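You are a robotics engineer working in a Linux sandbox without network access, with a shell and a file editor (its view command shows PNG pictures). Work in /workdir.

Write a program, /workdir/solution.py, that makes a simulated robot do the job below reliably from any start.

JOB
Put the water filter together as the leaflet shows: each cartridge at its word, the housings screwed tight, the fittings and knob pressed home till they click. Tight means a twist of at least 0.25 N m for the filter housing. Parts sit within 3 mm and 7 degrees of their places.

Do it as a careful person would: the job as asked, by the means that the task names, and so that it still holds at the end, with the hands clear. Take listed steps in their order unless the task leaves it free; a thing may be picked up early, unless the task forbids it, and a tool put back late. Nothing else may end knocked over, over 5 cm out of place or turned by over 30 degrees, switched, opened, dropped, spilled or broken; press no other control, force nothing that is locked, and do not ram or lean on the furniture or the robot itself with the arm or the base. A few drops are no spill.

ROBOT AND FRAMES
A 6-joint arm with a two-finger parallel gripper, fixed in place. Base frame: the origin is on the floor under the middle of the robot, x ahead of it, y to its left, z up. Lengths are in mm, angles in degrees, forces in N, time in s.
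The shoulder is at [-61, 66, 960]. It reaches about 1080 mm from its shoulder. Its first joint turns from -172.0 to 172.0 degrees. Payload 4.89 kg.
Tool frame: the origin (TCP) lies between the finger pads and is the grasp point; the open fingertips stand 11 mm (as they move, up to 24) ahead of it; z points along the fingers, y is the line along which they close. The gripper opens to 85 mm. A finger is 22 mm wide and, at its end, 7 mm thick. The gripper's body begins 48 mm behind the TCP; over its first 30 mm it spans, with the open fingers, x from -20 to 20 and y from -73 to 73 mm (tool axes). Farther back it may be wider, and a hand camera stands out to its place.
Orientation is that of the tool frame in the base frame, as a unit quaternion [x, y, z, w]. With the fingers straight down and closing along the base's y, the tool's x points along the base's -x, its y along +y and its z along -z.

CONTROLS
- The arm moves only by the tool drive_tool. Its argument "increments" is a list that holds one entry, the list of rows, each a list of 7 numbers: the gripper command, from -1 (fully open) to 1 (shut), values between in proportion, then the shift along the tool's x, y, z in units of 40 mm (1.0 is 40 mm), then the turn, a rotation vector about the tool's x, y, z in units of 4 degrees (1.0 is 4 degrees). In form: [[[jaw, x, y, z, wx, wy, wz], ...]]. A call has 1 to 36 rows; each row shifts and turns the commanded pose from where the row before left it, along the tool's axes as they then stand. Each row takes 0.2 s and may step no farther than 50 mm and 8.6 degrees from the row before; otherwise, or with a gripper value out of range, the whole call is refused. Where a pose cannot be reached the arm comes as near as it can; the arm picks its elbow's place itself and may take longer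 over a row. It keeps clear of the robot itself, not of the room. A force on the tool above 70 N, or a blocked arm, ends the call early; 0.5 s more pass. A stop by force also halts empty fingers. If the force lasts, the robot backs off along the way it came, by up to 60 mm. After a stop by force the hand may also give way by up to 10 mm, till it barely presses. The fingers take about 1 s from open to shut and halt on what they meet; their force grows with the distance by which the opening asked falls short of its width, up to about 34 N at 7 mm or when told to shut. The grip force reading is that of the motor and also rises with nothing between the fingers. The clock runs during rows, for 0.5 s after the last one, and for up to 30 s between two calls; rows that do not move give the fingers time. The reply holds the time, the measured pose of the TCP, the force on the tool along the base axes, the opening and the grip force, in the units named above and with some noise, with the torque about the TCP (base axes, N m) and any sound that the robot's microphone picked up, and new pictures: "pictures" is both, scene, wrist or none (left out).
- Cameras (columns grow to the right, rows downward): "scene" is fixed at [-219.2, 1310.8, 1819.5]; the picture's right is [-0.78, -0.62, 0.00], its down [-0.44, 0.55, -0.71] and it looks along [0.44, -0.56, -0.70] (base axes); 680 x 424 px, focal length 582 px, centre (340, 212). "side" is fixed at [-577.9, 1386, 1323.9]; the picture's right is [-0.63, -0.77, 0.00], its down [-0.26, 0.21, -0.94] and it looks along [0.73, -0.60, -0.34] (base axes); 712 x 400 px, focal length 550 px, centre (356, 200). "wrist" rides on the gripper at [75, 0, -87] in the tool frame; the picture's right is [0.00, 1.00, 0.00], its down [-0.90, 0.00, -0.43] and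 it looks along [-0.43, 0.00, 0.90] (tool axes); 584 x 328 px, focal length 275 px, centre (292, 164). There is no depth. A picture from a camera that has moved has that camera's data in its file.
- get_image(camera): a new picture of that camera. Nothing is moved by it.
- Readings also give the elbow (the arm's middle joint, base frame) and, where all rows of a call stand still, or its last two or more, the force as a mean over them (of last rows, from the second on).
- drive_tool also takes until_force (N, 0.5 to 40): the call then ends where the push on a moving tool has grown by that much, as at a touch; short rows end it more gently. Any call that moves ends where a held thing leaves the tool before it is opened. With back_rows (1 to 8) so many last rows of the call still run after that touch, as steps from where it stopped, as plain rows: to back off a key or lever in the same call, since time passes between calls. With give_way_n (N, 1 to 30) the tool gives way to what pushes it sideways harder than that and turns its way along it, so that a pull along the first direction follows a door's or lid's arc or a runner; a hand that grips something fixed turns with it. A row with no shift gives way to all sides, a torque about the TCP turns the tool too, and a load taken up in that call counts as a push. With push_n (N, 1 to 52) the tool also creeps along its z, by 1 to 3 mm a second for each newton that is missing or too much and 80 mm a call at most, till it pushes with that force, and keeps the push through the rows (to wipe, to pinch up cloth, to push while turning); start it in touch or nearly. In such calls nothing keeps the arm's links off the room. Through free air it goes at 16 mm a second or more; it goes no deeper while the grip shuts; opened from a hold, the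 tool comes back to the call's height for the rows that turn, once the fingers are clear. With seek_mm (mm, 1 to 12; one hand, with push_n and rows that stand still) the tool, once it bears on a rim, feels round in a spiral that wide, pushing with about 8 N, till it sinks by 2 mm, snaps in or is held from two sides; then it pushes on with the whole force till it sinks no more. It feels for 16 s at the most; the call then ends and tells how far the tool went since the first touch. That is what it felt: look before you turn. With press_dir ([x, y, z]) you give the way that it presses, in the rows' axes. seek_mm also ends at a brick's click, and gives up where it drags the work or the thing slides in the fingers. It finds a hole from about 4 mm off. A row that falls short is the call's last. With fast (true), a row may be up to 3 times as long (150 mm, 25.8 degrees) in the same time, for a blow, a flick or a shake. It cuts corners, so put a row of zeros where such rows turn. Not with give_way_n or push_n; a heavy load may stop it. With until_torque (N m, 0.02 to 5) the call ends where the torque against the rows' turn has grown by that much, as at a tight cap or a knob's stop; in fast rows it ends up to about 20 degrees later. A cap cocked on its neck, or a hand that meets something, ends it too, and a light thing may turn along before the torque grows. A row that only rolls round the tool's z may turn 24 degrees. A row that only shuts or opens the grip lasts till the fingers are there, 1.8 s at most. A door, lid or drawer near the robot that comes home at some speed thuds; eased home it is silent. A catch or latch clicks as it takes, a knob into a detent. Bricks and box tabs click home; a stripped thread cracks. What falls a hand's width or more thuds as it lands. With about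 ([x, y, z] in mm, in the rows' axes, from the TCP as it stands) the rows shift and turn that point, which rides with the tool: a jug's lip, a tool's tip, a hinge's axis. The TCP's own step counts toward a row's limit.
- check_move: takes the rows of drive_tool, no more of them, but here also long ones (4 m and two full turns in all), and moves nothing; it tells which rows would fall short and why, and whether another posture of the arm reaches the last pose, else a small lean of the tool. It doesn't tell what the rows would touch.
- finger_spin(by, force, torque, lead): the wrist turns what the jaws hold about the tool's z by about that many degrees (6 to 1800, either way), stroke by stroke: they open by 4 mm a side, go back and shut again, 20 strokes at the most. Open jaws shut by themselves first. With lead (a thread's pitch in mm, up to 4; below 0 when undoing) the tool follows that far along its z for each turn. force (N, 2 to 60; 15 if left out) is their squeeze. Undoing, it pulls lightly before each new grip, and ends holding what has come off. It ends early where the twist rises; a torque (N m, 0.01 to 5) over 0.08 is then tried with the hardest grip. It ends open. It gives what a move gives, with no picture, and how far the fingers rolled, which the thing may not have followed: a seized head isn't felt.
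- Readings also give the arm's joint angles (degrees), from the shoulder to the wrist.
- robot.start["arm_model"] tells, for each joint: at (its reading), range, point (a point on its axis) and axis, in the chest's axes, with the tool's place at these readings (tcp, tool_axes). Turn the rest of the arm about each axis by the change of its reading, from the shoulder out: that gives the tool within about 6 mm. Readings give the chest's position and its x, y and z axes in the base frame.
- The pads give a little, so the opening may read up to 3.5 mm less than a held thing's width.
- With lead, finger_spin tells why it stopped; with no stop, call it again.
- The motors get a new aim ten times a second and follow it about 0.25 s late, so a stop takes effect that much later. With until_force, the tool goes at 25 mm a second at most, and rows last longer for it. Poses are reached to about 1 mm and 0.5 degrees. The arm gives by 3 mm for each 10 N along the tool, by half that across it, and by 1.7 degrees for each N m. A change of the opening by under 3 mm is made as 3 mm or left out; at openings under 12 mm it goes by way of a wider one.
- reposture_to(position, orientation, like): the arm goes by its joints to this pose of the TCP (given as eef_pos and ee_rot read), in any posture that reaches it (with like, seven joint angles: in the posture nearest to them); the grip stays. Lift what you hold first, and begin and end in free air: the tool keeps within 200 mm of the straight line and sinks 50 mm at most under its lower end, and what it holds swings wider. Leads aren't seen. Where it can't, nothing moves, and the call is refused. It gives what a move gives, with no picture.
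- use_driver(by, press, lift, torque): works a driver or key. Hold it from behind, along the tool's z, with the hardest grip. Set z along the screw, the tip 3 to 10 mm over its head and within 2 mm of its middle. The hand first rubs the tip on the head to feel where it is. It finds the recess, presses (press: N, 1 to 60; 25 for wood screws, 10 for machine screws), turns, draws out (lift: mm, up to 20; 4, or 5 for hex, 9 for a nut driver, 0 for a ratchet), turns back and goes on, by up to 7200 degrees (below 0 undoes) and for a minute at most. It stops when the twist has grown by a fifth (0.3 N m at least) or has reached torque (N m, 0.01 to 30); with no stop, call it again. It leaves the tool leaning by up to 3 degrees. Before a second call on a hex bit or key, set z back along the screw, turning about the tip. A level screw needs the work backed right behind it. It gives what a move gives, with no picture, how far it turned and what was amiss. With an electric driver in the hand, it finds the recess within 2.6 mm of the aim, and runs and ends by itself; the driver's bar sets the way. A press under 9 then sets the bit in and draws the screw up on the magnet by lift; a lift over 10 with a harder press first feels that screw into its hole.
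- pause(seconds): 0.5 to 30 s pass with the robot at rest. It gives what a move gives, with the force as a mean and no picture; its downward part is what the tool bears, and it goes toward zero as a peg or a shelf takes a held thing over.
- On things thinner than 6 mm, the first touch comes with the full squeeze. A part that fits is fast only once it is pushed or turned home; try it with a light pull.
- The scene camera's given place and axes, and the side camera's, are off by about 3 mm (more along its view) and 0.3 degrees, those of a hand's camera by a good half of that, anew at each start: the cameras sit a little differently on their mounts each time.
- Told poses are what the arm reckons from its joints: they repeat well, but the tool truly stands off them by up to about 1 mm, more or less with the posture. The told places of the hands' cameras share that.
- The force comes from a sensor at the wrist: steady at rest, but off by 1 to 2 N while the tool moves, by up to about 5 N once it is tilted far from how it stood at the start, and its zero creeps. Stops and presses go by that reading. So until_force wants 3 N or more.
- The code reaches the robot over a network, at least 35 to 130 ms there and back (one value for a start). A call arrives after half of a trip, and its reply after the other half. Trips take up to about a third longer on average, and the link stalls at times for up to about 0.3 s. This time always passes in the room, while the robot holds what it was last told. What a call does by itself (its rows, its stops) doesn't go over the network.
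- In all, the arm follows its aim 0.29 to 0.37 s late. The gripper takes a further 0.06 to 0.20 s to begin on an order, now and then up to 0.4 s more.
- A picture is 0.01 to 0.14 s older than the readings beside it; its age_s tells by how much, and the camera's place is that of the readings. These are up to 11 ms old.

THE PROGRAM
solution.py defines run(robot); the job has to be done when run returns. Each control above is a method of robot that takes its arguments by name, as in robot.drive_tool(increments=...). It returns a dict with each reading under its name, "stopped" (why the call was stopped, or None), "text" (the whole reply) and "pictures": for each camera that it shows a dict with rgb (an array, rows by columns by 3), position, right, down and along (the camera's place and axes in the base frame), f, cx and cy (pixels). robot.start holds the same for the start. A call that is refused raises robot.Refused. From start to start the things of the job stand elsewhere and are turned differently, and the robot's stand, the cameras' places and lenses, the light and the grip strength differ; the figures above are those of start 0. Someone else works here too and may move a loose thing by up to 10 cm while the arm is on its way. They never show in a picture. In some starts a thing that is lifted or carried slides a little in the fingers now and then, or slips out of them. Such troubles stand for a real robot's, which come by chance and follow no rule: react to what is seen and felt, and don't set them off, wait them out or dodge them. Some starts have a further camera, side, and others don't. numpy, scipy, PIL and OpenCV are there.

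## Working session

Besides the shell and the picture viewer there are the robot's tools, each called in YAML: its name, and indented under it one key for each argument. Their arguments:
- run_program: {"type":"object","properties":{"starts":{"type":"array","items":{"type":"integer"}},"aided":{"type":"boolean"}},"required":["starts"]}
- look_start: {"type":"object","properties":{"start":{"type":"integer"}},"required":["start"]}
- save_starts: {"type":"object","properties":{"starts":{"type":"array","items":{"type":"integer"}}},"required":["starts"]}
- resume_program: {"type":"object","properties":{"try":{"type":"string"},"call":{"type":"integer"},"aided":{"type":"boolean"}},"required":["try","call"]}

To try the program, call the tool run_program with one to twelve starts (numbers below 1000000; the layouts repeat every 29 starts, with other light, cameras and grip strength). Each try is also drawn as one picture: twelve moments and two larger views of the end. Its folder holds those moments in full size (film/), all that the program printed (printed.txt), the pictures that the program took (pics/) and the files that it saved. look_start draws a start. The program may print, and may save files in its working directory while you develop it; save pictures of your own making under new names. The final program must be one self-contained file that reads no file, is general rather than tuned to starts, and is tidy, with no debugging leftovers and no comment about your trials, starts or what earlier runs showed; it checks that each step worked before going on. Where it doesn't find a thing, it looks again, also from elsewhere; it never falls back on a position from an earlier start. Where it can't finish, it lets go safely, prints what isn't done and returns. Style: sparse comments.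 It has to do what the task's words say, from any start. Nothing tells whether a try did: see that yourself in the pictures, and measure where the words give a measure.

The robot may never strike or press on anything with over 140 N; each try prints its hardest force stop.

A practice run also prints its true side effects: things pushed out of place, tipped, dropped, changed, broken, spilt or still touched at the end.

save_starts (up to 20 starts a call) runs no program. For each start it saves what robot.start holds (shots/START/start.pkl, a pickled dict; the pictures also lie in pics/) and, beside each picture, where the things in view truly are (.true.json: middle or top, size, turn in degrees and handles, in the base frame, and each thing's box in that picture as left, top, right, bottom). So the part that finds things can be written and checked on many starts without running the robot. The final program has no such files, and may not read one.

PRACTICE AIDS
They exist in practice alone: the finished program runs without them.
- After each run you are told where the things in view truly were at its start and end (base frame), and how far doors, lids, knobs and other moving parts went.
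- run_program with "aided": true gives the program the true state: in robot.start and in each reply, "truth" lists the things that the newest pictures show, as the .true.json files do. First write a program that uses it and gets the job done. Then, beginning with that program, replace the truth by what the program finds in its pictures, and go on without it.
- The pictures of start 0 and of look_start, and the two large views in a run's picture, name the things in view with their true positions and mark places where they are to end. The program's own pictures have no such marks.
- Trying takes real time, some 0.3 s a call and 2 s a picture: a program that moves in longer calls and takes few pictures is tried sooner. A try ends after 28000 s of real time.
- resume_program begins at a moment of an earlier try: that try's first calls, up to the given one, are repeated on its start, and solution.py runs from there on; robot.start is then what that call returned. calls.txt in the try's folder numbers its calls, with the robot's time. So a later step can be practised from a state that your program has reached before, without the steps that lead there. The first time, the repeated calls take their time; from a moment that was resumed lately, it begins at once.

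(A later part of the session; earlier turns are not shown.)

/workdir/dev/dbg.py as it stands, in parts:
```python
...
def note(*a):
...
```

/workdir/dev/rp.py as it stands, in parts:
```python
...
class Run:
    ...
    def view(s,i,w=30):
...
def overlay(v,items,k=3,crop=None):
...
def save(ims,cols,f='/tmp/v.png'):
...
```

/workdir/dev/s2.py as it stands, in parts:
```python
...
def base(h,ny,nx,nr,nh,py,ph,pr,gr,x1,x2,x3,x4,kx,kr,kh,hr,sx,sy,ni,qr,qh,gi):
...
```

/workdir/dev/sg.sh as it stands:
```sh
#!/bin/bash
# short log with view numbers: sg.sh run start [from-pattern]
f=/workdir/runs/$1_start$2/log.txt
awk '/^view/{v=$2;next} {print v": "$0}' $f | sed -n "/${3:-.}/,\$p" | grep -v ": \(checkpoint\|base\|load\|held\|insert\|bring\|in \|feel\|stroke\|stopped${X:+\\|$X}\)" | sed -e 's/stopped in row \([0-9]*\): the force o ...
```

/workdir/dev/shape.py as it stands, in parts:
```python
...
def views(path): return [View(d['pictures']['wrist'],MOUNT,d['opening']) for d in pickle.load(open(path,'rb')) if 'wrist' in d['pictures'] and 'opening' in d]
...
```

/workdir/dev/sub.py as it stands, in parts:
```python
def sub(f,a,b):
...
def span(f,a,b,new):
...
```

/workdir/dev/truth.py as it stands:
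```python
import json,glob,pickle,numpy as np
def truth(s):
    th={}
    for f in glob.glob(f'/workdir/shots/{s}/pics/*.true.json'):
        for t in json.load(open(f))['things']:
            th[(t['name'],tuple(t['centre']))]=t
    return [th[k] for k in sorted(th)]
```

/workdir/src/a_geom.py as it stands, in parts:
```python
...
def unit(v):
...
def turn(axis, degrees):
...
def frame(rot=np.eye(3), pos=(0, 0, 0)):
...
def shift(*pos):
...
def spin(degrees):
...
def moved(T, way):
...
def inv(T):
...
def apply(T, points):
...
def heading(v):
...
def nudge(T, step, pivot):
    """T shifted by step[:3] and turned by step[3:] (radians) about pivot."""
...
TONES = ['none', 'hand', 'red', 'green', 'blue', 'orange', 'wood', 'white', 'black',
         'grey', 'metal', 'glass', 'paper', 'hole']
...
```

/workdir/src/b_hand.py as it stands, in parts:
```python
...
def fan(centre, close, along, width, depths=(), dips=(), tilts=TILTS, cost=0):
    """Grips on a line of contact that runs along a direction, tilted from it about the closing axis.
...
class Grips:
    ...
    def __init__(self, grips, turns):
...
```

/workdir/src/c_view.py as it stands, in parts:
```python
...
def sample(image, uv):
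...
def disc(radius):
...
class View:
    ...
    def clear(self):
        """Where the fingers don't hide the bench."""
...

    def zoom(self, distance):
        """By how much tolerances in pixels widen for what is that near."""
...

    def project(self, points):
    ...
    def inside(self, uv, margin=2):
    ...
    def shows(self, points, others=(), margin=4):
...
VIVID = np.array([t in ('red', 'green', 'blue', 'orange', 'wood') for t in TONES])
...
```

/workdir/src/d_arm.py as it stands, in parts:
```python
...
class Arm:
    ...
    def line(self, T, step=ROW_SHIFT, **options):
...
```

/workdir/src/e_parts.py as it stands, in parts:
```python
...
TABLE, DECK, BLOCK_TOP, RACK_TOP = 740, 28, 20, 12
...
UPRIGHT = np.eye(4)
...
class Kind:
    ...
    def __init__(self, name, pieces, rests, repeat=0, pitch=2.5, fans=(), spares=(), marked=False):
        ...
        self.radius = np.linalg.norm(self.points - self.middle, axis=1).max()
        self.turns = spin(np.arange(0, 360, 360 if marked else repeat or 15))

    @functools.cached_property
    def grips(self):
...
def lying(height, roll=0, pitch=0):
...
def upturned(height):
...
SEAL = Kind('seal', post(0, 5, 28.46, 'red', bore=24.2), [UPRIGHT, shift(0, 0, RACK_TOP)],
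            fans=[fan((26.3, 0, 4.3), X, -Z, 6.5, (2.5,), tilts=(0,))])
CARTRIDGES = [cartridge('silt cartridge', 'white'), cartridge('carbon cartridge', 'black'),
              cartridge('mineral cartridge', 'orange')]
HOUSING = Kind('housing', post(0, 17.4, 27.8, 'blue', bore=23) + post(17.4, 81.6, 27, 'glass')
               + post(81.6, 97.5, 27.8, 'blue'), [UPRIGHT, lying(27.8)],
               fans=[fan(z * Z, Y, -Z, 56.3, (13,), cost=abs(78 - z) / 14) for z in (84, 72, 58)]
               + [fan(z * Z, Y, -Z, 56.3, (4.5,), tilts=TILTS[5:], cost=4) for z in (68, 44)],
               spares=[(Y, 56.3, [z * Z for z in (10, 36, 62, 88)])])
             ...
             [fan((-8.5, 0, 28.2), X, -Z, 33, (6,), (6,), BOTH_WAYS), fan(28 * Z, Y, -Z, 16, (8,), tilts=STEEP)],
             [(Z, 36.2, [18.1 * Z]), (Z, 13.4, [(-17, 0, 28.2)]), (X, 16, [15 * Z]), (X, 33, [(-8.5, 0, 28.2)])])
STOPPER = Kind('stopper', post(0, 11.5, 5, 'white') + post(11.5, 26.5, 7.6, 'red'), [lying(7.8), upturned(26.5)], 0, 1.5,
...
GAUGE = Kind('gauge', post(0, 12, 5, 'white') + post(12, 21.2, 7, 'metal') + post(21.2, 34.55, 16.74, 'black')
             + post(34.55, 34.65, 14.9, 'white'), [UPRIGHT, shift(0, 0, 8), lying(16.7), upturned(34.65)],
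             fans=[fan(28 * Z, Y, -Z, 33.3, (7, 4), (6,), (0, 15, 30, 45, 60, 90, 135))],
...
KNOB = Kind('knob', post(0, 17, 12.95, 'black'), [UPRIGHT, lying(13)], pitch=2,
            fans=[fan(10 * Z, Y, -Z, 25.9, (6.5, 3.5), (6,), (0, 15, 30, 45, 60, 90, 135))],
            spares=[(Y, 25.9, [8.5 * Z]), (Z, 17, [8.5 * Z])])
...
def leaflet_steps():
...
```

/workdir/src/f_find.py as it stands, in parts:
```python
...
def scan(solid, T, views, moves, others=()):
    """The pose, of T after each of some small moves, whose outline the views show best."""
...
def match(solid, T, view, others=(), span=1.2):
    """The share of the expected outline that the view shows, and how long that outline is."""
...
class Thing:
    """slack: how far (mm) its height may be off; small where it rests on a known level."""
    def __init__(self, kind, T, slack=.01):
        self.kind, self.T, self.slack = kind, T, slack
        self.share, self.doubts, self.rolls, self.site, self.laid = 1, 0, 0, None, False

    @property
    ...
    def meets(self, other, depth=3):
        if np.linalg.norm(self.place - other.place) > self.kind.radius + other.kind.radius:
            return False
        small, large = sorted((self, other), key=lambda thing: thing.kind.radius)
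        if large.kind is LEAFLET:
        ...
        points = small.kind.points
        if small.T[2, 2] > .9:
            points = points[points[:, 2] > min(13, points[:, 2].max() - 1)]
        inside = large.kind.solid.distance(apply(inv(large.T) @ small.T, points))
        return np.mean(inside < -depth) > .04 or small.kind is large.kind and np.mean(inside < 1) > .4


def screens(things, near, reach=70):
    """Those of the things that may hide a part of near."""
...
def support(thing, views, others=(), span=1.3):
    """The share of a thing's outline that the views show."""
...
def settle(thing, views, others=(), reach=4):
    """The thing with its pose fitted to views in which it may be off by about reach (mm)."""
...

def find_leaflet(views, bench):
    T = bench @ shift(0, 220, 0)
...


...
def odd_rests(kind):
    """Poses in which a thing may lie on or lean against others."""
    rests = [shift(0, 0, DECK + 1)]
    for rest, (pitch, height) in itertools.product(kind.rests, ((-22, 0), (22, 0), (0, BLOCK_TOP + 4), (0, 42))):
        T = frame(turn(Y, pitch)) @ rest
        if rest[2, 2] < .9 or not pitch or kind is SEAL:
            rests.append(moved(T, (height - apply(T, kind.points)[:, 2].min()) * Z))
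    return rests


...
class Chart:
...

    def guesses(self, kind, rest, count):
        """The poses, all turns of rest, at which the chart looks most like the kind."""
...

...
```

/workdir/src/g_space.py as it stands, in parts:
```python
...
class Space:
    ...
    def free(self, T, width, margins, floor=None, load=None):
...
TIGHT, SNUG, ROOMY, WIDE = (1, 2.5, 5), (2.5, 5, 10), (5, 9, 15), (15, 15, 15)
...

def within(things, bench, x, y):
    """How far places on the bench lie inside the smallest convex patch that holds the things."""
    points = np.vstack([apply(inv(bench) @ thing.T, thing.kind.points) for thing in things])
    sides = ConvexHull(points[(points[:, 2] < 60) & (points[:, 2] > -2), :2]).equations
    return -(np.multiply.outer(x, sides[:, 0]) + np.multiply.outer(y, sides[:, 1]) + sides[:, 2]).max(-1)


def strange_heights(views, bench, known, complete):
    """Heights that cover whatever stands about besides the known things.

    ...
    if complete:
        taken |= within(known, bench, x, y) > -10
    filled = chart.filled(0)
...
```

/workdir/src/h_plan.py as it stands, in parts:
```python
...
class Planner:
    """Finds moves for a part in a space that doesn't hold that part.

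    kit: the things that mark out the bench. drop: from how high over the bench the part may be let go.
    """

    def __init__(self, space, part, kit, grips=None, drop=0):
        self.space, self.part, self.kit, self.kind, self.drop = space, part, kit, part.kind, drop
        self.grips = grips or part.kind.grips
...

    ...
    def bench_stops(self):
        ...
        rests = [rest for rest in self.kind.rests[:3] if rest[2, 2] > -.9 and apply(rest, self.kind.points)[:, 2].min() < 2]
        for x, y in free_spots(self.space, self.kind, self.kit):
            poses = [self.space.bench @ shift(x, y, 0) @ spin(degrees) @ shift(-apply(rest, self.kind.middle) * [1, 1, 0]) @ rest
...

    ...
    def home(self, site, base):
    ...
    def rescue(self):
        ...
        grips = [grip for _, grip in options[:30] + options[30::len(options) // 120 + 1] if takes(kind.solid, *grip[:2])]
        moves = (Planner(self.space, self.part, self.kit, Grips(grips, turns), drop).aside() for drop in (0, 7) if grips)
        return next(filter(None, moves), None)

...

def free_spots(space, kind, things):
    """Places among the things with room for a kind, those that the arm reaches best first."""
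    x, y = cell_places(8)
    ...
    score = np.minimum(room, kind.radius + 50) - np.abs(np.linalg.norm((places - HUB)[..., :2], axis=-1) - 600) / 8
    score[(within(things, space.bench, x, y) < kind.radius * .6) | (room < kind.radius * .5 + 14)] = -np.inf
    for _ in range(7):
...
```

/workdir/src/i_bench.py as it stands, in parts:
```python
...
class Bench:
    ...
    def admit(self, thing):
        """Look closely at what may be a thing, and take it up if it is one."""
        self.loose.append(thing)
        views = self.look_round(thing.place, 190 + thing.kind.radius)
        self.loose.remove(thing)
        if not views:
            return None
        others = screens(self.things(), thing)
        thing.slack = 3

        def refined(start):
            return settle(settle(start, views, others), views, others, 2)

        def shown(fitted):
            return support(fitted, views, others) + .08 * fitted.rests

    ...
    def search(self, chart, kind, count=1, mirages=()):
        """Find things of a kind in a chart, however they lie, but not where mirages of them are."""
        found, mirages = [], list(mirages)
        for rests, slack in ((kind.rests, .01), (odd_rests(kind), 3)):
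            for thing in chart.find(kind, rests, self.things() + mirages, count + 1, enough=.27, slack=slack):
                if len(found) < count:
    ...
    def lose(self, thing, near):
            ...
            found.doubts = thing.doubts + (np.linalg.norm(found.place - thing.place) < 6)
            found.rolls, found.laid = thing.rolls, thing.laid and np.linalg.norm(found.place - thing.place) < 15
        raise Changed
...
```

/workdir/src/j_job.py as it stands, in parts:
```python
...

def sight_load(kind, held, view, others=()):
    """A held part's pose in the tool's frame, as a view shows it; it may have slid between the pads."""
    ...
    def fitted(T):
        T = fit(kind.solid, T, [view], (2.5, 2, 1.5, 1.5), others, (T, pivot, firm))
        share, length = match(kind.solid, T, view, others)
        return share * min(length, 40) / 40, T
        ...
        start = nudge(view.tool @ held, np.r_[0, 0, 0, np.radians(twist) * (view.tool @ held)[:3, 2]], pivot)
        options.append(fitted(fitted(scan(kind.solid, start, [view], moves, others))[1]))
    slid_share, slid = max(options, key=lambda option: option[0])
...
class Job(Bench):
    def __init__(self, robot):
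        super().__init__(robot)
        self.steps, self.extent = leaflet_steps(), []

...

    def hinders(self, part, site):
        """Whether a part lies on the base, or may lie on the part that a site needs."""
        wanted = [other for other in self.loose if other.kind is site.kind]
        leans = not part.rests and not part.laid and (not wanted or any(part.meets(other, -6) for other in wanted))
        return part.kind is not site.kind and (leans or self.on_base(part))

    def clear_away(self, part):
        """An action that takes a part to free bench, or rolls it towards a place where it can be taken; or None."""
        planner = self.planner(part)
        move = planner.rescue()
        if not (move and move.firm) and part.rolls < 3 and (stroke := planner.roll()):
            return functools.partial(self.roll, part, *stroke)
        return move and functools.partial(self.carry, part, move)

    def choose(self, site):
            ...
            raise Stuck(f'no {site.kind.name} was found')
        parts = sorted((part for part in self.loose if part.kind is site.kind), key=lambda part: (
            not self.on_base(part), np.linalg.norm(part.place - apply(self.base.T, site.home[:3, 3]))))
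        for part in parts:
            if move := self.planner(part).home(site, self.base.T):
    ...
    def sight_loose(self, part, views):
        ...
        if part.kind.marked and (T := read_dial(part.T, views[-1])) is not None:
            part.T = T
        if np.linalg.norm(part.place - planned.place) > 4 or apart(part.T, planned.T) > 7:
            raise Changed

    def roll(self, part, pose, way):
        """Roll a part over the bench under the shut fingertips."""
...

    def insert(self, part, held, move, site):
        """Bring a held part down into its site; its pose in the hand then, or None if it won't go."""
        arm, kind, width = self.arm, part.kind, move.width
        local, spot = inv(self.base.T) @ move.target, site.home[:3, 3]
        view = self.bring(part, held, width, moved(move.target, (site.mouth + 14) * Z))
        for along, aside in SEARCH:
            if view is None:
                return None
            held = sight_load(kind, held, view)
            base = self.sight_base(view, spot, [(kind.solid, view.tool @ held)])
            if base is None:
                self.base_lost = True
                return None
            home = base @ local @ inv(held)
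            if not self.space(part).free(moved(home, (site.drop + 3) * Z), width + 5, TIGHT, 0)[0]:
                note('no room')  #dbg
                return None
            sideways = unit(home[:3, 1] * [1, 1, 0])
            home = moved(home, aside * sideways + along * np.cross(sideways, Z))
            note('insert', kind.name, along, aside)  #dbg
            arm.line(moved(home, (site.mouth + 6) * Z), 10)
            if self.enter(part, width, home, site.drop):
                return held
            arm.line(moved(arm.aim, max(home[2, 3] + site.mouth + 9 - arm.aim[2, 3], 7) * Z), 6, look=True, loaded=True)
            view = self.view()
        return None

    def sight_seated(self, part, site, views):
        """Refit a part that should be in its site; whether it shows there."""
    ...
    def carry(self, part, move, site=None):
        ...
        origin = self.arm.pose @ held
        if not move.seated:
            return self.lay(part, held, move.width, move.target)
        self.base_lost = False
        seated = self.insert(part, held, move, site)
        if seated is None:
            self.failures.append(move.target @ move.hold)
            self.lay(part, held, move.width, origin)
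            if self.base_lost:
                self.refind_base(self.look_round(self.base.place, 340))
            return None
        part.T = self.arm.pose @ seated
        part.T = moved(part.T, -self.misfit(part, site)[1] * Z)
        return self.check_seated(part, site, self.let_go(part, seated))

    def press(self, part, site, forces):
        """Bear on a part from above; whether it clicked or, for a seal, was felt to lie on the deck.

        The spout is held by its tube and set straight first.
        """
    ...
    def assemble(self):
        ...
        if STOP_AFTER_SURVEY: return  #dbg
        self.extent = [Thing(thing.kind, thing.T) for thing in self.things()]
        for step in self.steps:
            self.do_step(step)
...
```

View /tmp/v.png

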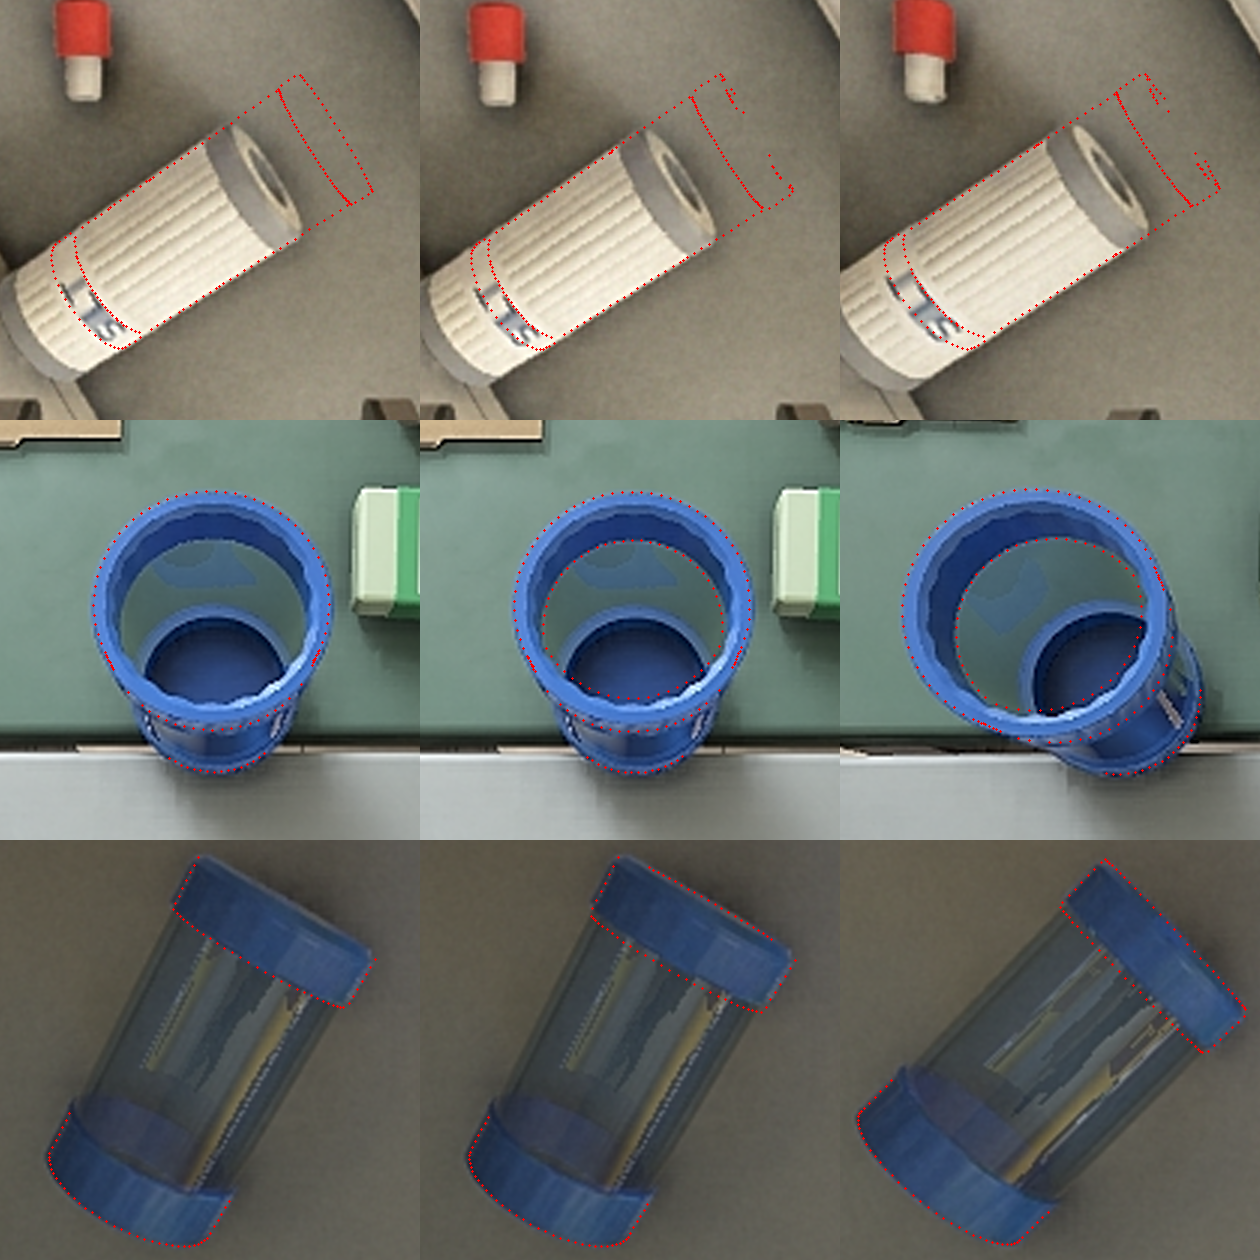

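```bash
cd /workdir/dev; cat > f2.py <<'E'
from rp import *
import sys
def flip(t): return Thing(t.kind, nudge(t.T, np.r_[0,0,0,np.pi*t.T[:3,0]], t.place), t.slack)
def loc(p,tilt,yaw): return frame(turn(Z,yaw)@turn(Y,tilt),p)
def label(T,view):
    around = T @ spin(heading(apply(inv(T), view.eye)) + np.arange(-50, 51, 2))
    points = apply(around, [(18.4, 0, z + dz) for z in (28, 43, 57.5) for dz in (-3.5, 0, 3.5)])
    shown = view.shows(points).reshape(len(around), -1).all(1)
    low, middle, high = sample(view.colour, view.project(points)).reshape(-1, 3, 9)[shown].swapaxes(0, 1) / view.level
    e=apply(inv(T), view.eye)
    return np.abs(high - middle).sum()/51/9, np.abs(low - middle).sum()/51/9, shown.mean(), np.degrees(np.arctan2(np.hypot(*e[:2])-18.4,abs(e[2]-43)))
cases=[('028',210,3,CARTRIDGES[0],loc((-97.3,103.8,18.5),90,89.8),(56,57)),]
ims=[]
for run,st,n,kind,L,idx in cases:
    r=Run(run,st,n);vs=[r.view(i,50) for i in idx];t=Thing(kind,r.base@L)
    for s in (t,flip(t)):
        s.T=scan(kind.solid,s.T,vs,moved(np.eye(4),np.outer(np.arange(-30,30,.8),s.T[:3,2])))
        s=settle(settle(s,vs),vs,(),2);print(st,kind.name,round(support(s,vs),3),[np.round(label(s.T,v),3) for v in vs+[r.view(70,49),r.view(71,49)]])
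        ims.append(overlay(vs[0],[(kind.solid,s.T,(0,0,255))],3,(420,420)))
ims.append(cv2.resize(r.view(74,43).rgb[:,128:456,::-1],(420,420),interpolation=cv2.INTER_CUBIC))
save(ims,3)
for run,st in (('028',212),('028',224),('028',203),('028',231),('027',130),('027',141),('027',137),('027',134)):
    r=Run(run,st,3)
    k=[n for n,l in enumerate(r.log) if l.startswith('CARRY silt')][0]
    i0=int([l for l in r.log[:k] if l.startswith('view')][-1].split()[1])
    T=[T for n,T,s in r.st['loose'] if n.startswith('silt')][0]
    out=[]
    for i in (i0+1,i0+2):
        v=r.view(i,55);s=settle(Thing(CARTRIDGES[0],T),[v]);out.append(np.round(label(s.T,v),3))
    print(st,out)
E
OMP_NUM_THREADS=1 python f2.py
```

```text
210 silt cartridge 0.811 [array([ 0.23,  0.02,  1.  , 68.56]), array([ 0.25,  0.02,  1.  , 68.71]), array([ 0.27,  0.02,  1.  , 88.11]), array([ 0.34,  0.03,  1.  , 79.81])]
210 silt cartridge 0.795 [array([ 0.02,  0.16,  1.  , 69.19]), array([ 0.02,  0.16,  1.  , 69.35]), array([ 0.02,  0.15,  1.  , 88.83]), array([ 0.03,  0.17,  1.  , 80.78])]
212 [array([ 0.09,  0.08,  1.  , 14.25]), array([ 0.1 ,  0.07,  1.  , 18.82])]
224 [array([ 0.16,  0.05,  1.  , 40.8 ]), array([ 0.2 ,  0.06,  1.  , 44.73])]
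203 [array([ 0.12,  0.05,  1.  , 13.74]), array([ 0.16,  0.05,  1.  , 18.85])]
231 [array([ 0.22,  0.14,  1.  , 27.7 ]), array([ 0.22,  0.1 ,  1.  , 32.02])]
130 [array([ 0.13,  0.04,  1.  , 41.9 ]), array([ 0.17,  0.05,  1.  , 45.71])]
141 [array([ 0.15,  0.08,  1.  , 27.91]), array([ 0.15,  0.06,  1.  , 32.18])]
137 [array([ 0.08,  0.03,  1.  , 41.99]), array([ 0.12,  0.04,  1.  , 46.02])]
134 [array([ 0.09,  0.07,  1.  , 14.02]), array([ 0.13,  0.09,  1.  , 18.63])]
```

View /tmp/v.png

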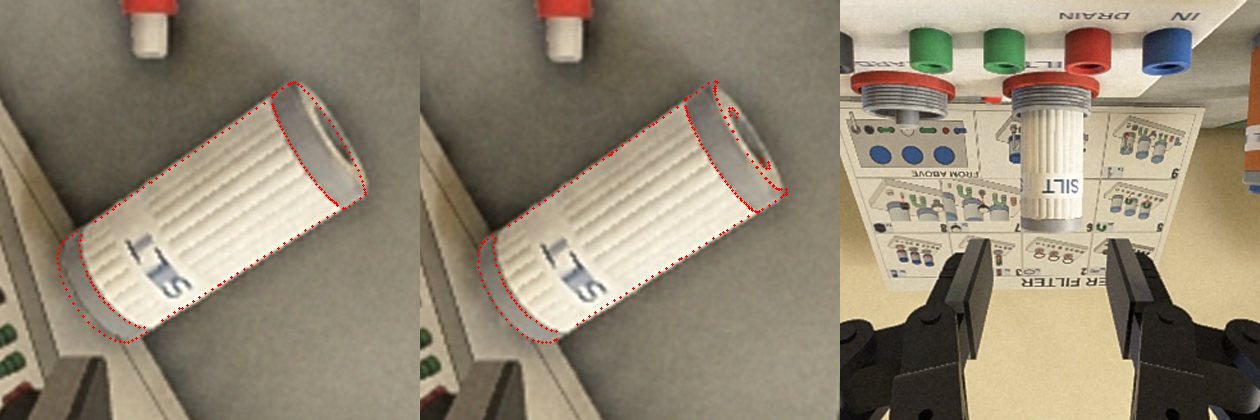

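```bash
cd /workdir/dev; X=confirm ./sg.sh 028 207 | head -60; cat sub.py; cat mc.py | head -60
```

```text
12: survey [(leaf, 1.0), (bloc, 0.72), (rack, 0.53), (hous, 0.73), (hous, 0.68), (hous, 0.63), (mine, 0.6), (carb, 0.75), (silt, 0
14: admit spout 0.44 True ([170, 196, 12]) t 94 y -147.2)
14: CARRY seal ([-98, -131, 12. ]) t 0 y 0.0) to ([-86, 32, 28]) t 0 y 0.0) seated cost 11.6 gape 24.5 tilts [0. 0]
16: pick seal short 0.7 None opening 6.5 6.5 F [0.18 -0.08 0.3 ]
17: LET FALL seal 5 10 ([-92, -48, 62. ]) t 0 y -0.0)
17: dropped None 0.0 []
17: seek seal [421.6 463.6 852]
21: admit seal 0.8 False ([-90, -85, 22]) t 19 y -71.6)
21: REVIEW
31: shares [(spou, 0.47)]
33: admit spout 0.47 True ([170, 196, 12]) t 94 y -147.2)
33: CARRY seal ([-90, -85, 22]) t 19 y -71.5) to ([-86, 32, 28]) t 0 y -60.0) seated cost 11.9 gape 24.5 tilts [19. 0]
35: pick seal short 0.4 None opening 4.0 6.5 F [-0.63 -0.12 0]
37: dropped F@3 0.0 []
37: seek seal [451.8 450.6 815. ]
41: admit seal 0.77 False ([76, -123, 12]) t 0 y -0.1)
43: admit seal 0.8 False ([76, -123, 12]) t 0 y -0.1)
55: admit seal 0.71 False ([-10, -127, 10]) t 6 y 79.8)
65: REVIEW
75: shares []
75: CARRY seal ([-10, -127, 12]) t 0 y 0.0) to ([-86, 32, 28]) t 0 y 15.0) seated cost 11.6 gape 24.5 tilts [0. 0]
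77: pick seal short 1.0 None opening 6.5 6.5 F [-0.26 0.29 0]
88: dropped F@3 0.0 []
88: seek seal [423.8 480.7 816]
92: admit seal 0.7 False ([-84, 27, 46]) t 22 y 1.2)
92: REVIEW
102: shares [(spou, 0.47), (seal, 0.35)]
104: admit spout 0.46 True ([170, 196, 12]) t 94 y -147.3)
106: admit seal 0.41 False ([-84, 27, 44]) t 28 y 3.4)
106: CARRY seal ([77. , -124. , 12]) t 0 y -0.0) to ([-86, 32, 28]) t 0 y -30.0) seated cost 11.6 gape 24.5 tilts [0. 0]
108: pick seal short 0.4 None opening 6.5 6.5 F [0.37 0.15 0]
110: SHORT [-0.6 -0.1 -5] t: 416.2 | eef_pos: [452, 453, 822] | ee_rot: [-0, 0, 0, -0] | ft_force: [-0, -2, 12] | moment: [-0, 0, 
111: SHORT [0. -0.7 -4] t: 424.5 | eef_pos: [453, 454, 821] | ee_rot: [-0, 0, -0, 0] | ft_force: [-1, -2, 14] | moment: [0, 0, 0] 
112: no room
114: seek seal [283.94 320.42 761]
118: admit seal 0.77 True ([78, -124. , 12]) t 0 y -0.0)
118: CARRY seal ([78, -124. , 12]) t 0 y -0.0) to ([-86, 32, 28]) t 0 y 0.0) seated cost 11.6 gape 24.5 tilts [0. 0]
120: pick seal short 0.5 None opening 6.5 6.5 F [0.59 -0.06 -0]
122: SHORT [0.3 1.5 -4] t: 471.3 | eef_pos: [427, 497, 821] | ee_rot: [-0, 0, 0, -0] | ft_force: [-3, 1, 9] | moment: [-0, -0, 0] 
126: dropped F@3 0.0 []
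126: seek seal [428.3 494.9 818. ]
130: admit seal 0.64 False ([-77, 44, 40]) t 25 y -2.0)
130: REVIEW
140: shares []
142: admit seal 0.64 False ([-87, 11, 42]) t 29 y 3.5)
144: admit seal 0.57 False ([-97, 15. , 52]) t 28 y -5.4)
146: admit seal 0.52 False ([-87, 13, 28]) t 7 y 1.4)
146: CARRY seal ([-97, 15. , 52]) t 28 y -5.4) to ([-86, 32, 28]) t 0 y -90.0) seated cost 12.2 gape 24.5 tilts [28. 0]
148: pick seal short 1.5 None opening 0.0 6.5 F [-0.71 1.27 2]
148: seek seal [428.63 491.3 794]
152: admit seal 0.71 False ([-98, -4, 37]) t 21 y -1.3)
152: CARRY seal ([-98, -4, 37]) t 21 y -1.3) to ([-86, 32, 28]) t 0 y 60.0) seated cost 12.4 gape 24.5 tilts [22. 0]
154: pick seal short 0.6 None opening 6.5 6.5 F [-0.1 0.1 1]
161: no room
163: seek seal [409.08 489.27 787]
167: admit seal 0.82 False ([-95. , -2, 38]) t 22 y -1.2)
167: CARRY seal ([-95. , -2, 38]) t 22 y -1.2) to ([-86, 32, 28]) t 0 y -105.0) seated cost 13.3 gape 24.5 tilts [22. 0]
169: pick seal short 0.4 None opening 6.5 6.5 F [-0.55 -0.08 1]
171: dropped F@3 0.0 []
171: seek seal [468.2 469.7 809]
def sub(f,a,b):
    f='/workdir/src/'+f+'.py';s=open(f).read(); assert s.count(a)==1,(f,s.count(a),a); open(f,'w').write(s.replace(a,b))
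def span(f,a,b,new):
    f='/workdir/src/'+f+'.py';s=open(f).read(); assert s.count(a)==1,(f,s.count(a),a); i=s.index(a);j=s.index(b,i) if b else len(s); open(f,'w').write(s[:i]+new+s[j:])
"""Monte Carlo of dropped poses: is there anything the planner can do?"""
from p1 import *
STARTS=[29,30,33,35,36,38,41,43,45,49,54,60,61,63,66,68,69,71,73,75,80,81,82,84]
STARTS=[n for n in STARTS if len(get_state(n)["loose"])>=19]
def stage(n,kind):
    d=get_state(n);job=Job(Dummy);load(job,d);job.arm.aim=d['aim'];job.extent=[Thing(t.kind,t.T) for t in job.things()]
    job.seek=lambda *a:None
    for s in [s for st in job.steps for s in st]:
        if s.kind is kind: return job,s,[t for t in job.loose if t.kind is kind][0]
        job.loose.remove([t for t in job.loose if t.kind is s.kind][0]);job.fitted.append(s)
        if s.kind is HOUSING: s.home=moved(s.home,-6*Z)
def drop(job,site,part,rng):
    k=part.kind;sp=job.space(part);a,b=part.place,apply(job.base.T,site.home[:3,3])
    rests=[r for r in k.rests if apply(r,k.points)[:,2].min()<2]
    if k is LINK or k in CARTRIDGES or k is HOUSING: rests=rests[1:]
    if k is GAUGE: rests=rests[1:]
    for _ in range(200):
        p=a+(b-a)*rng.uniform(0,1)+rng.normal(0,30+_/3,3);p[2]=TABLE
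        rest=rests[rng.integers(len(rests))]
        T=frame(turn(Z,rng.uniform(0,360)),p)@shift(-apply(rest,k.middle)*[1,1,0])@rest
        if sp.headroom(T,k.points,0)<-1: continue
        rolls=k.repeat==0 and abs(rest[2,2])<.5
        way=unit(np.cross(T[:3,2],Z)) if rolls else turn(Z,rng.uniform(0,360))@X
        for _ in range(int(rng.uniform(0,120 if rolls else 25))):
            if sp.headroom(moved(T,way),k.points,0)<-1: break
            T=moved(T,way)
        return T
def trial(kind,i):
    rng=np.random.default_rng(i);n=STARTS[i%len(STARTS)]
    job,site,part=stage(n,kind);part.T=drop(job,site,part,rng);return job,site,part
if __name__=='__main__':
  N=int(sys.argv[1])
  for name in sys.argv[2:]:
    kind=[k for k in KINDS.values() if k.name.startswith(name)][0];bad=[];how=dict(rescue=0,neighbour=0,roll=0);t0=time.time()
    for i in range(N):
        job,site,part=trial(kind,i)
        near=[t for t in job.loose if t is not part and t.kind.fans and np.linalg.norm(t.place-part.place)-t.kind.radius-kind.radius<70]
        pl=job.planner(part)
        if pl.grippable(): continue
        if pl.rescue(): how['rescue']+=1
        elif any(job.planner(part,o).grippable() for o in near): how['neighbour']+=1
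        elif pl.roll(): how['roll']+=1
        else: bad.append(i)
    print(name,len(kind.grips.poses),'ungrippable',len(bad),'of',N,bad,how,round(time.time()-t0),flush=True)
```

```bash
cd /workdir; cp -r src /tmp/src_before_029; cat > /tmp/ed1.py <<'E'
import sys; sys.path.insert(0,'/workdir/dev')
from sub import *
sub('c_view','''    def zoom(self, distance):''','''    def blank(self, points, tones):
        """Take some tones out of the picture where it shows the points."""
        uv = self.project(points)
        columns, rows = np.rint(uv[self.inside(uv)]).astype(int).T
        mask = np.zeros(self.light.shape, np.uint8)
        mask[rows, columns] = 1
        mask = cv2.dilate(mask, disc(min(3 * self.f / np.linalg.norm(points[0] - self.eye), 8)))
        for tone in tones:
            self.tones[TONES[tone]][mask > 0] = 0

    def zoom(self, distance):''')
sub('e_parts','''        self.turns = spin(np.arange(0, 360, 360 if marked else repeat or 15))
''','''        self.turns = spin(np.arange(0, 360, 360 if marked else repeat or 15))
        self.end_for_end = upturned(2 * self.middle[2])
''')
sub('e_parts','''            fans=[fan((26.3, 0, 4.3), X, -Z, 6.5, (2.5,), tilts=(0,))])''','''            fans=[fan((26.3, 0, 4.3), X, -Z, 6.5, (2.5,), tilts=(0,))],
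            spares=[(turn(Y, tilt) @ X, 6.5, [(26.3, 0, 4.3)]) for tilt in (0, 22, -22)])''')
sub('e_parts','''(X, 16, [15 * Z]), (X, 33, [(-8.5, 0, 28.2)])])''','''(X, 16, [15 * Z]), (X, 33, [(-8.5, 0, 28.2)]),
              (turn(Y, -42) @ Z, 45, [(-10, 0, 16.8)])])''')
sub('e_parts','''[UPRIGHT, shift(0, 0, 8), lying(16.7), upturned(34.65)],''','''
             [UPRIGHT, shift(0, 0, 8), lying(16.7), upturned(34.65), lying(4.4, pitch=-29)],''')
sub('f_find','''        self.share, self.doubts, self.rolls, self.site, self.laid = 1, 0, 0, None, False
''','''        self.share, self.doubts, self.rolls, self.site = 1, 0, 0, None
        self.laid = self.strayed = False
''')
sub('f_find','''        if np.linalg.norm(self.place - other.place) > self.kind.radius + other.kind.radius:
            return False
''','''        gap = np.linalg.norm(self.place - other.place)
        if gap > self.kind.radius + other.kind.radius:
            return False
        if self.kind is other.kind and gap < 8:
            return True
''')
sub('f_find','''        if small.T[2, 2] > .9:
''','''        if small.T[2, 2] > .99:
''')
sub('f_find','''        return np.mean(inside < -depth) > .04 or small.kind is large.kind and np.mean(inside < 1) > .4
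''','''        return np.mean(inside < -depth) > .04 or self.kind is other.kind and np.mean(inside < 1) > .4
''')
sub('f_find','''def find_leaflet(''','''def label_is_low(T, view, others):
    """Whether a cartridge at T shows its label at the wrong end. The label breaks the run of its pleats."""
    around = T @ spin(heading(apply(inv(T), view.eye)) + np.arange(-50, 51, 2))
    points = apply(around, [(18.4, 0, z + step) for z in (28, 43, 57.5) for step in (-3.5, 0, 3.5)])
    colours = sample(view.colour, view.project(points)).reshape(-1, 3, 9) / view.level
    low, middle, high = colours[view.shows(points, others).reshape(-1, 9).all(1)].swapaxes(0, 1)
    return np.abs(low - middle).sum() > 1.7 * np.abs(high - middle).sum() + 5


def find_leaflet(''')
sub('f_find','''    rests = [shift(0, 0, DECK + 1)]
    for rest, (pitch, height) in itertools.product(kind.rests, ((-22, 0), (22, 0), (0, BLOCK_TOP + 4), (0, 42))):
        T = frame(turn(Y, pitch)) @ rest
        if rest[2, 2] < .9 or not pitch or kind is SEAL:
            rests.append(moved(T, (height - apply(T, kind.points)[:, 2].min()) * Z))
    return rests
''','''    if kind is SEAL:
        options = [(UPRIGHT, lean) for lean in ((0, 21), (0, 42), (18, 0), (40, 0), (24, 12), (14, DECK), (27, DECK))]
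    else:
        options = itertools.product(kind.rests[:4], ((-22, 0), (22, 0), (0, BLOCK_TOP + 4), (0, 42)))
    rests = [shift(0, 0, DECK + 1)]
    for rest, (pitch, height) in options:
        T = frame(turn(Y, pitch)) @ rest
        if rest[2, 2] < .9 or not pitch or kind is SEAL:
            rests.append(moved(T, (height - apply(T, kind.points)[:, 2].min()) * Z))
    return rests
''')
sub('g_space','''    """How far places on the bench lie inside the smallest convex patch that holds the things."""
    points = np.vstack([apply(inv(bench) @ thing.T, thing.kind.points) for thing in things])
    sides = ConvexHull(points[(points[:, 2] < 60) & (points[:, 2] > -2), :2]).equations
''','''    """How far places on the bench lie inside the smallest convex patch on which the things stand."""
    points = np.vstack([apply(inv(bench) @ thing.T, thing.kind.points) for thing in things])
    sides = ConvexHull(points[(points[:, 2] < 60) & (points[:, 2] > -2), :2]).equations
''')
sub('i_bench','''        thing.slack = 3

        def refined''','''        thing.slack = 3
        lengthwise = moved(np.eye(4), np.outer(np.arange(-.6, .6, .016) * thing.kind.radius, thing.T[:3, 2]))
        if thing.kind in CARTRIDGES and abs(thing.T[2, 2]) < .7:
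            thing.T = scan(thing.kind.solid, settle(thing, views, others).T, views, lengthwise, others)

        def refined''')
sub('i_bench','''        self.loose.append(thing)
        return thing

    def search''','''        self.loose.append(thing)
        thing.strayed = True
        return thing

    def search''')
sub('i_bench','''        found, mirages = [], list(mirages)
''','''        found, mirages = [], list(mirages)
        chart.blank([thing for thing in self.things() if thing.kind is kind])
''')
sub('f_find','''    def guesses(self, kind, rest, count):''','''    def blank(self, things):
        """Take the colours of known things out of the views."""
        for view, thing in itertools.product(self.views, things):
            tones = np.unique(thing.kind.solid.tone)
            view.blank(apply(thing.T, thing.kind.points), tones[VIVID[tones]])
        self.layers.clear()

    def guesses(self, kind, rest, count):''')
span('j_job','''    def hinders(self, part, site):''','''    def clear_away''','''    def hinders(self, part, site):
        """Whether a part has to be laid on free bench before a site's turn goes on."""
        wanted = [other for other in self.loose if other.kind is site.kind]
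        leans = not part.rests and not part.laid and (not wanted or any(part.meets(other, -6) for other in wanted))
        if part.kind is site.kind:
            return leans and not part.site
        return leans or self.on_base(part)

    def covers(self, part, site):
        foot = site.kind.points[site.kind.points[:, 2] < 35]
        x, y, z = apply(inv(self.base.T @ site.home) @ part.T, part.kind.points).T
        return part.kind.fans and np.any((np.hypot(x, y) < np.hypot(*foot.T[:2]).max()) & (z > 3 - DECK + site.home[2, 3] - site.home[2, 3]))

''')
E
python /tmp/ed1.py; sed -n 1,222p src/a_geom.py | grep -n "def \|^class\|^import\|^from\|^TONE" 
```

```text
1:import contextlib
2:import functools
3:import itertools
5:import cv2
6:import numpy as np
7:from scipy import linalg, ndimage
8:from scipy.spatial import ConvexHull
9:from scipy.spatial.transform import Rotation
16:def unit(v):
21:def turn(axis, degrees):
25:def frame(rot=np.eye(3), pos=(0, 0, 0)):
32:def shift(*pos):
36:def spin(degrees):
40:def moved(T, way):
44:def inv(T):
48:def apply(T, points):
55:def angle(a, b):
59:def apart(A, B):
64:def heading(v):
68:def wrap(degrees):
72:def nudge(T, step, pivot):
78:def swing(a, b):
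83:def across(axis):
90:TONES = ['none', 'hand', 'red', 'green', 'blue', 'orange', 'wood', 'white', 'black',
92:TONE = {name: i for i, name in enumerate(TONES)}
95:def rod(a, b, r, tone, bore=0, ends=True):
99:def post(z0, z1, r, tone, bore=0, at=(0, 0)):
103:def pipe(path, r, tone):
109:def bend(x, z, r, start, stop, n=4):
114:def box(low, high, tone, T=np.eye(4), edges=True):
119:class Solid:
122:    def __init__(self, pieces, pitch=2.5):
154:    def outline(self, eye):
163:    def cast(self, eye, rays):
189:    def distance(self, points):
204:    def skin(self, gap):
207:            def steps(a, b):
```

```bash
cd /workdir; cat > /tmp/ed2.py <<'E'
import sys; sys.path.insert(0,'/workdir/dev')
from sub import *
span('j_job','''    def covers(self, part, site):''','''    def clear_away''','''    def covers(self, part, site):
        foot = np.hypot(*site.kind.points[site.kind.points[:, 2] < 13, :2].T).max()
        points = apply(inv(self.base.T) @ part.T, part.kind.points)
        over = np.linalg.norm(points[:, :2] - site.home[:2, 3], axis=1) < foot + 1
        return part.kind.fans and np.any(over & (points[:, 2] > DECK - 3))

''')
sub('j_job','''        parts = sorted((part for part in self.loose if part.kind is site.kind), key=lambda part: (
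            not self.on_base(part), np.linalg.norm(part.place - apply(self.base.T, site.home[:3, 3]))))
''','''        covering = {part for part in self.loose if self.covers(part, site)}
        parts = [part for part in self.loose if part.kind is site.kind and covering <= {part}]
        parts.sort(key=lambda part: (
            not self.on_base(part), np.linalg.norm(part.place - apply(self.base.T, site.home[:3, 3]))))
''')
sub('j_job','''            part.T = T
        if np.linalg.norm(part.place - planned.place)''','''            part.T = T
        if part.strayed and part.kind in CARTRIDGES and label_is_low(part.T, views[-1], screens(self.things(), part)):
            note('END FOR END')  #dbg
            part.T = part.T @ part.kind.end_for_end
        if np.linalg.norm(part.place - planned.place)''')
span('j_job','''    def insert(self, part, held, move, site):''','''    def sight_seated''','''    def insert(self, part, held, move, site):
        """Bring a held part down into its site. Its pose in the hand then, and what kept it out, if anything."""
        arm, kind, width = self.arm, part.kind, move.width
        local, spot = inv(self.base.T) @ move.target, site.home[:3, 3]
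        view = self.bring(part, held, width, moved(move.target, (site.mouth + 14) * Z))
        if view is None:
            return held, 'no room'
        for along, aside in SEARCH:
            held = sight_load(kind, held, view)
            base = self.sight_base(view, spot, [(kind.solid, view.tool @ held)])
            if base is None:
                return held, 'base moved'
            home = base @ local @ inv(held)
            if not self.space(part).free(moved(home, (site.drop + 3) * Z), width + 5, TIGHT, 0)[0]:
                return held, 'no room'
            sideways = unit(home[:3, 1] * [1, 1, 0])
            home = moved(home, aside * sideways + along * np.cross(sideways, Z))
            note('insert', kind.name, along, aside)  #dbg
            arm.line(moved(home, (site.mouth + 6) * Z), 10)
            if self.enter(part, width, home, site.drop):
                return held, None
            lift = max(home[2, 3] + site.mouth + 9 - arm.aim[2, 3], 7)
            arm.line(moved(arm.aim, lift * Z), 6, look=True, loaded=True)
            view = self.view()
        return held, 'blocked'

''')
span('j_job','''        if not move.seated:
            return self.lay''','''    def press(self''','''        if not move.seated:
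            self.lay(part, held, move.width, move.target)
            return
        held, hitch = self.insert(part, held, move, site)
        if not hitch:
            part.T = self.arm.pose @ held
            part.T = moved(part.T, -self.misfit(part, site)[1] * Z)
            self.check_seated(part, site, self.let_go(part, held))
            return
        note('HITCH', hitch)  #dbg
        self.failures.append(move.target @ move.hold)
        self.disturbed = self.disturbed or hitch != 'no room'
        self.lay(part, held, move.width, origin)
        if hitch == 'blocked' and part.strayed and part.kind in (HOUSING, KNOB):
            # The two ends of these look alike, so one that has fallen may be the wrong way round.
            part.T = part.T @ part.kind.end_for_end

''')
sub('j_job','def sight_load(kind, held, view, others=()):','def sight_load(kind, held, view):')
sub('j_job','''(2.5, 2, 1.5, 1.5), others, (T, pivot, firm))
        share, length = match(kind.solid, T, view, others)''','''(2.5, 2, 1.5, 1.5), prior=(T, pivot, firm))
        share, length = match(kind.solid, T, view)''')
sub('j_job','scan(kind.solid, start, [view], moves, others))[1]))','scan(kind.solid, start, [view], moves))[1]))')
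sub('j_job','''        self.extent = [Thing(thing.kind, thing.T) for thing in self.things()]
''','''        self.extent = footing(self.things())
''')
sub('j_job','self.steps, self.extent = leaflet_steps(), []','self.steps, self.extent = leaflet_steps(), None')
span('g_space','def within(things, bench, x, y):','def strange_heights','''def footing(things):
    """Points that are surely over the bench, whose edge a part may overhang."""
    return np.vstack([thing.place if thing.kind.fans else apply(thing.T, thing.kind.points) for thing in things])


def within(points, bench, x, y):
    """How far places on the bench lie inside the smallest convex patch that holds the low ones of some points."""
    points = apply(inv(bench), points)
    sides = ConvexHull(points[(points[:, 2] < 60) & (points[:, 2] > -2), :2]).equations
    return -(np.multiply.outer(x, sides[:, 0]) + np.multiply.outer(y, sides[:, 1]) + sides[:, 2]).max(-1)


''')
sub('g_space','taken |= within(known, bench, x, y) > -10','taken |= within(np.vstack([apply(thing.T, thing.kind.points) for thing in known]), bench, x, y) > -10')
sub('h_plan','''    kit: the things that mark out the bench.''','''    extent: points that mark out the bench.''')
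sub('h_plan','''    def __init__(self, space, part, kit, grips=None, drop=0):
        self.space, self.part, self.kit, self.kind, self.drop = space, part, kit, part.kind, drop''','''    def __init__(self, space, part, extent, grips=None, drop=0):
        self.space, self.part, self.extent, self.kind, self.drop = space, part, extent, part.kind, drop''')
sub('h_plan','free_spots(self.space, self.kind, self.kit)','free_spots(self.space, self.kind, self.extent)')
sub('h_plan','Planner(self.space, self.part, self.kit, Grips','Planner(self.space, self.part, self.extent, Grips')
sub('h_plan','''def free_spots(space, kind, things):
    """Places among the things with''','''def free_spots(space, kind, extent):
    """Places within the extent with''')
sub('h_plan','within(things, space.bench, x, y) < kind.radius * .6','within(extent, space.bench, x, y) < kind.radius * .6')
sub('i_bench','''            found.rolls, found.laid''','''            found.rolls, found.laid''')
E
python /tmp/ed2.py; grep -n "extent" dev/*.py | cut -c1-160; cat dev/lib.py dev/p1.py | head -70
```

```text
dev/e11.py:60:    job.extent = [Thing(thing.kind, thing.T) for thing in job.things()]
dev/e12.py:5:        ghosts = [Thing(s.kind, self.base.T @ s.home @ shift(0, 0, -6 * (s.kind is HOUSING))) for st in self.steps[2:-1] for s in st] if self.exten
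dev/e12.py:16:    job.extent = None
dev/e12.py:18:    job.extent = [Thing(thing.kind, thing.T) for thing in job.things()]
dev/mc.py:6:    d=get_state(n);job=Job(Dummy);load(job,d);job.arm.aim=d['aim'];job.extent=[Thing(t.kind,t.T) for t in job.things()]
dev/p1.py:37:    d=get_state(n);job=Job(Dummy);load(job,d);job.arm.aim=d['aim'];job.extent=[Thing(t.kind,t.T) for t in job.things()]
dev/p10.py:3:    d=get_state(n);job=Job(Dummy);load(job,d);job.arm.aim=d['aim'];job.extent=[Thing(t.kind,t.T) for t in job.things()]
dev/p16.py:6:    job.extent=[Thing(BASE,d0['base'])]+[Thing(KINDS[n],T) for n,T,s in d0['loose']];job.seek=lambda *a:None
dev/p21.py:2:d=get_state(50);j=Job(Dummy);load(j,d);j.extent=j.things()
dev/p3.py:3:    d=get_state(n);job=Job(Dummy);load(job,d);job.extent=[Thing(t.kind,t.T) for t in job.things()]
import glob,pickle,sys,time
sys.path.insert(0,'/workdir/dev')
for f in sorted(glob.glob('/workdir/src/*.py')): exec(compile(open(f).read(),f,'exec'))
exec(open('/workdir/dev/dbg.py').read())
from truth import truth
from ortho import sheet
np.set_printoptions(suppress=True,precision=2,linewidth=160)
def start(s): return pickle.load(open(f'/workdir/shots/{s}/start.pkl','rb'))
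_st=start(0)
MOUNT=inv(frame(Rotation.from_quat(_st['ee_rot']).as_matrix(),_st['eef_pos']))@camera_pose(_st['pictures']['wrist'])
from v3 import *
from t6 import pic
import os
def state_from_survey(n):
    d,V,B,E=cal(n);loose=find_leaflet(V[:10],B);ch=Chart(V[:10],B,*AREA);base=Thing(BASE,B)
    for kind,count in [(BLOCK,1),(RACK,1),*KIT]:
        f_=ch.find(kind,kind.rests[:2],[base]+loose,count,enough=.35)
        if len(f_)<count or (kind is SPOUT and n in(50,56)):
            f_=Chart(V,B,*AREA).find(kind,odd_rests(kind)+kind.rests,[base]+loose,count,slack=3);print('odd',n,kind.name,[(t.share,apply(inv(B),t.place)) for t in f_])
        loose+=f_
    H=strange_heights(V[:10]+[View(pic(os.path.dirname(SURV[n])+'/pics/000_scene'))],B,[base]+loose,True)
    return dict(error=E,base=B,frame=B,strange=H[::4,::4].copy(),aim=V[9].tool,loose=[(t.kind.name,t.T,t.slack) for t in loose],fitted=[])
def state_from_pics(p):
    V=[View(pic(f[:-5]),MOUNT) for f in sorted(glob.glob(p+'/pics/*_wrist.json'))[1:13]];S=View(pic(p+'/pics/000_scene'))
    B=find_base(V[3:7]);B=fit(BASE.solid,B,V,(8,8,6,6,5,4,4,3,3,2,2,1.5,1.5),prior=level(B),camera=True)
    loose=find_leaflet(V,B);ch=Chart(V,B,*AREA);base=Thing(BASE,B)
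    for kind,count in [(BLOCK,1),(RACK,1),*KIT]:
        f_=ch.find(kind,kind.rests[:2],[base]+loose,count,enough=.35)
        if len(f_)<count:
            f_+=ch.find(kind,odd_rests(kind)+kind.rests,[base]+loose+f_,count-len(f_),slack=3);print('odd',p,kind.name,[(t.share,apply(inv(B),t.place)) for t in f_])
        loose+=f_
    print(p,[(t.kind.name[:4],round(float(t.share),2)) for t in loose if t.share<.5])
    H=strange_heights(V+[S],B,[base]+loose,True)
    return dict(error=V[0].error,base=B,frame=B,strange=H[::4,::4].copy(),aim=V[9].tool,loose=[(t.kind.name,t.T,t.slack) for t in loose],fitted=[])
def get_state(n):
    f=f'/workdir/dev/states/{n}.pkl';os.makedirs('/workdir/dev/states',exist_ok=True)
    if not os.path.exists(f):
        g=sorted(glob.glob(f'/workdir/runs/*_start{n}/state00.pkl'))
        if g and g[-1]>'/workdir/runs/022': d=pickle.load(open(g[-1],'rb'))
        elif n in SURV: d=state_from_survey(n)
        else: d=state_from_pics([p for p in sorted(glob.glob(f'/workdir/runs/*_start{n}')) if len(glob.glob(p+'/pics/*'))>20][-1])
        pickle.dump(d,open(f,'wb'))
    return pickle.load(open(f,'rb'))
class Dummy:
    start=start(0)
def plan_all(n,verbose=False):
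    d=get_state(n);job=Job(Dummy);load(job,d);job.arm.aim=d['aim'];job.extent=[Thing(t.kind,t.T) for t in job.things()]
    job.seek=lambda k:None;out=[];t0=time.time();moves=0
    for step in job.steps:
        for _ in range(12):
            sites=[s for s in step if s not in job.fitted]
            if not sites: break
            t1=time.time()
            for site in sites:
                try: c=job.choose(site)
                except Stuck: c=None
                if c: break
            else: out.append('FAIL '+sites[0].kind.name);print(n,n%29,' '.join(out),flush=True);return job
            moves+=1
            if c.func==job.roll:
                part,pose,way=c.args;part.T=moved(part.T,ROLLS*way);out.append(f'ROLL {part.kind.name[:4]} {way.round()}');verbose and print(out[-1],flush=True);continue
            part,m=c.args[:2];near=standoff(part.kind,m.hold,m.width)
            p=job.path(job.space(),backed(part.T@m.hold,near),m.gape)
            til=[int(angle((T@m.hold)[:3,2],-Z)) for T in (part.T,m.target)]
            part.T=m.target;part.laid=not m.seated;job.arm.aim=backed(part.T@m.hold,near);dt=time.time()-t1
            fin=job.sits(part,site) and part.kind is site.kind
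            if m.cost>13 or not fin or p is None or verbose: out.append(f"{part.kind.name[:4]}{'' if fin else '>port' if m.seated else '>table'}({m.cost:.0f},{til[0]}/{til[1]},w{m.width:.0f}{',%.0fs'%dt if dt>4 else ''}){'' if p else 'NOPATH'}")
            if verbose: print(out[-1],flush=True)
            if fin:
                if part.kind is HOUSING: site.home=moved(site.home,-6*Z)
```

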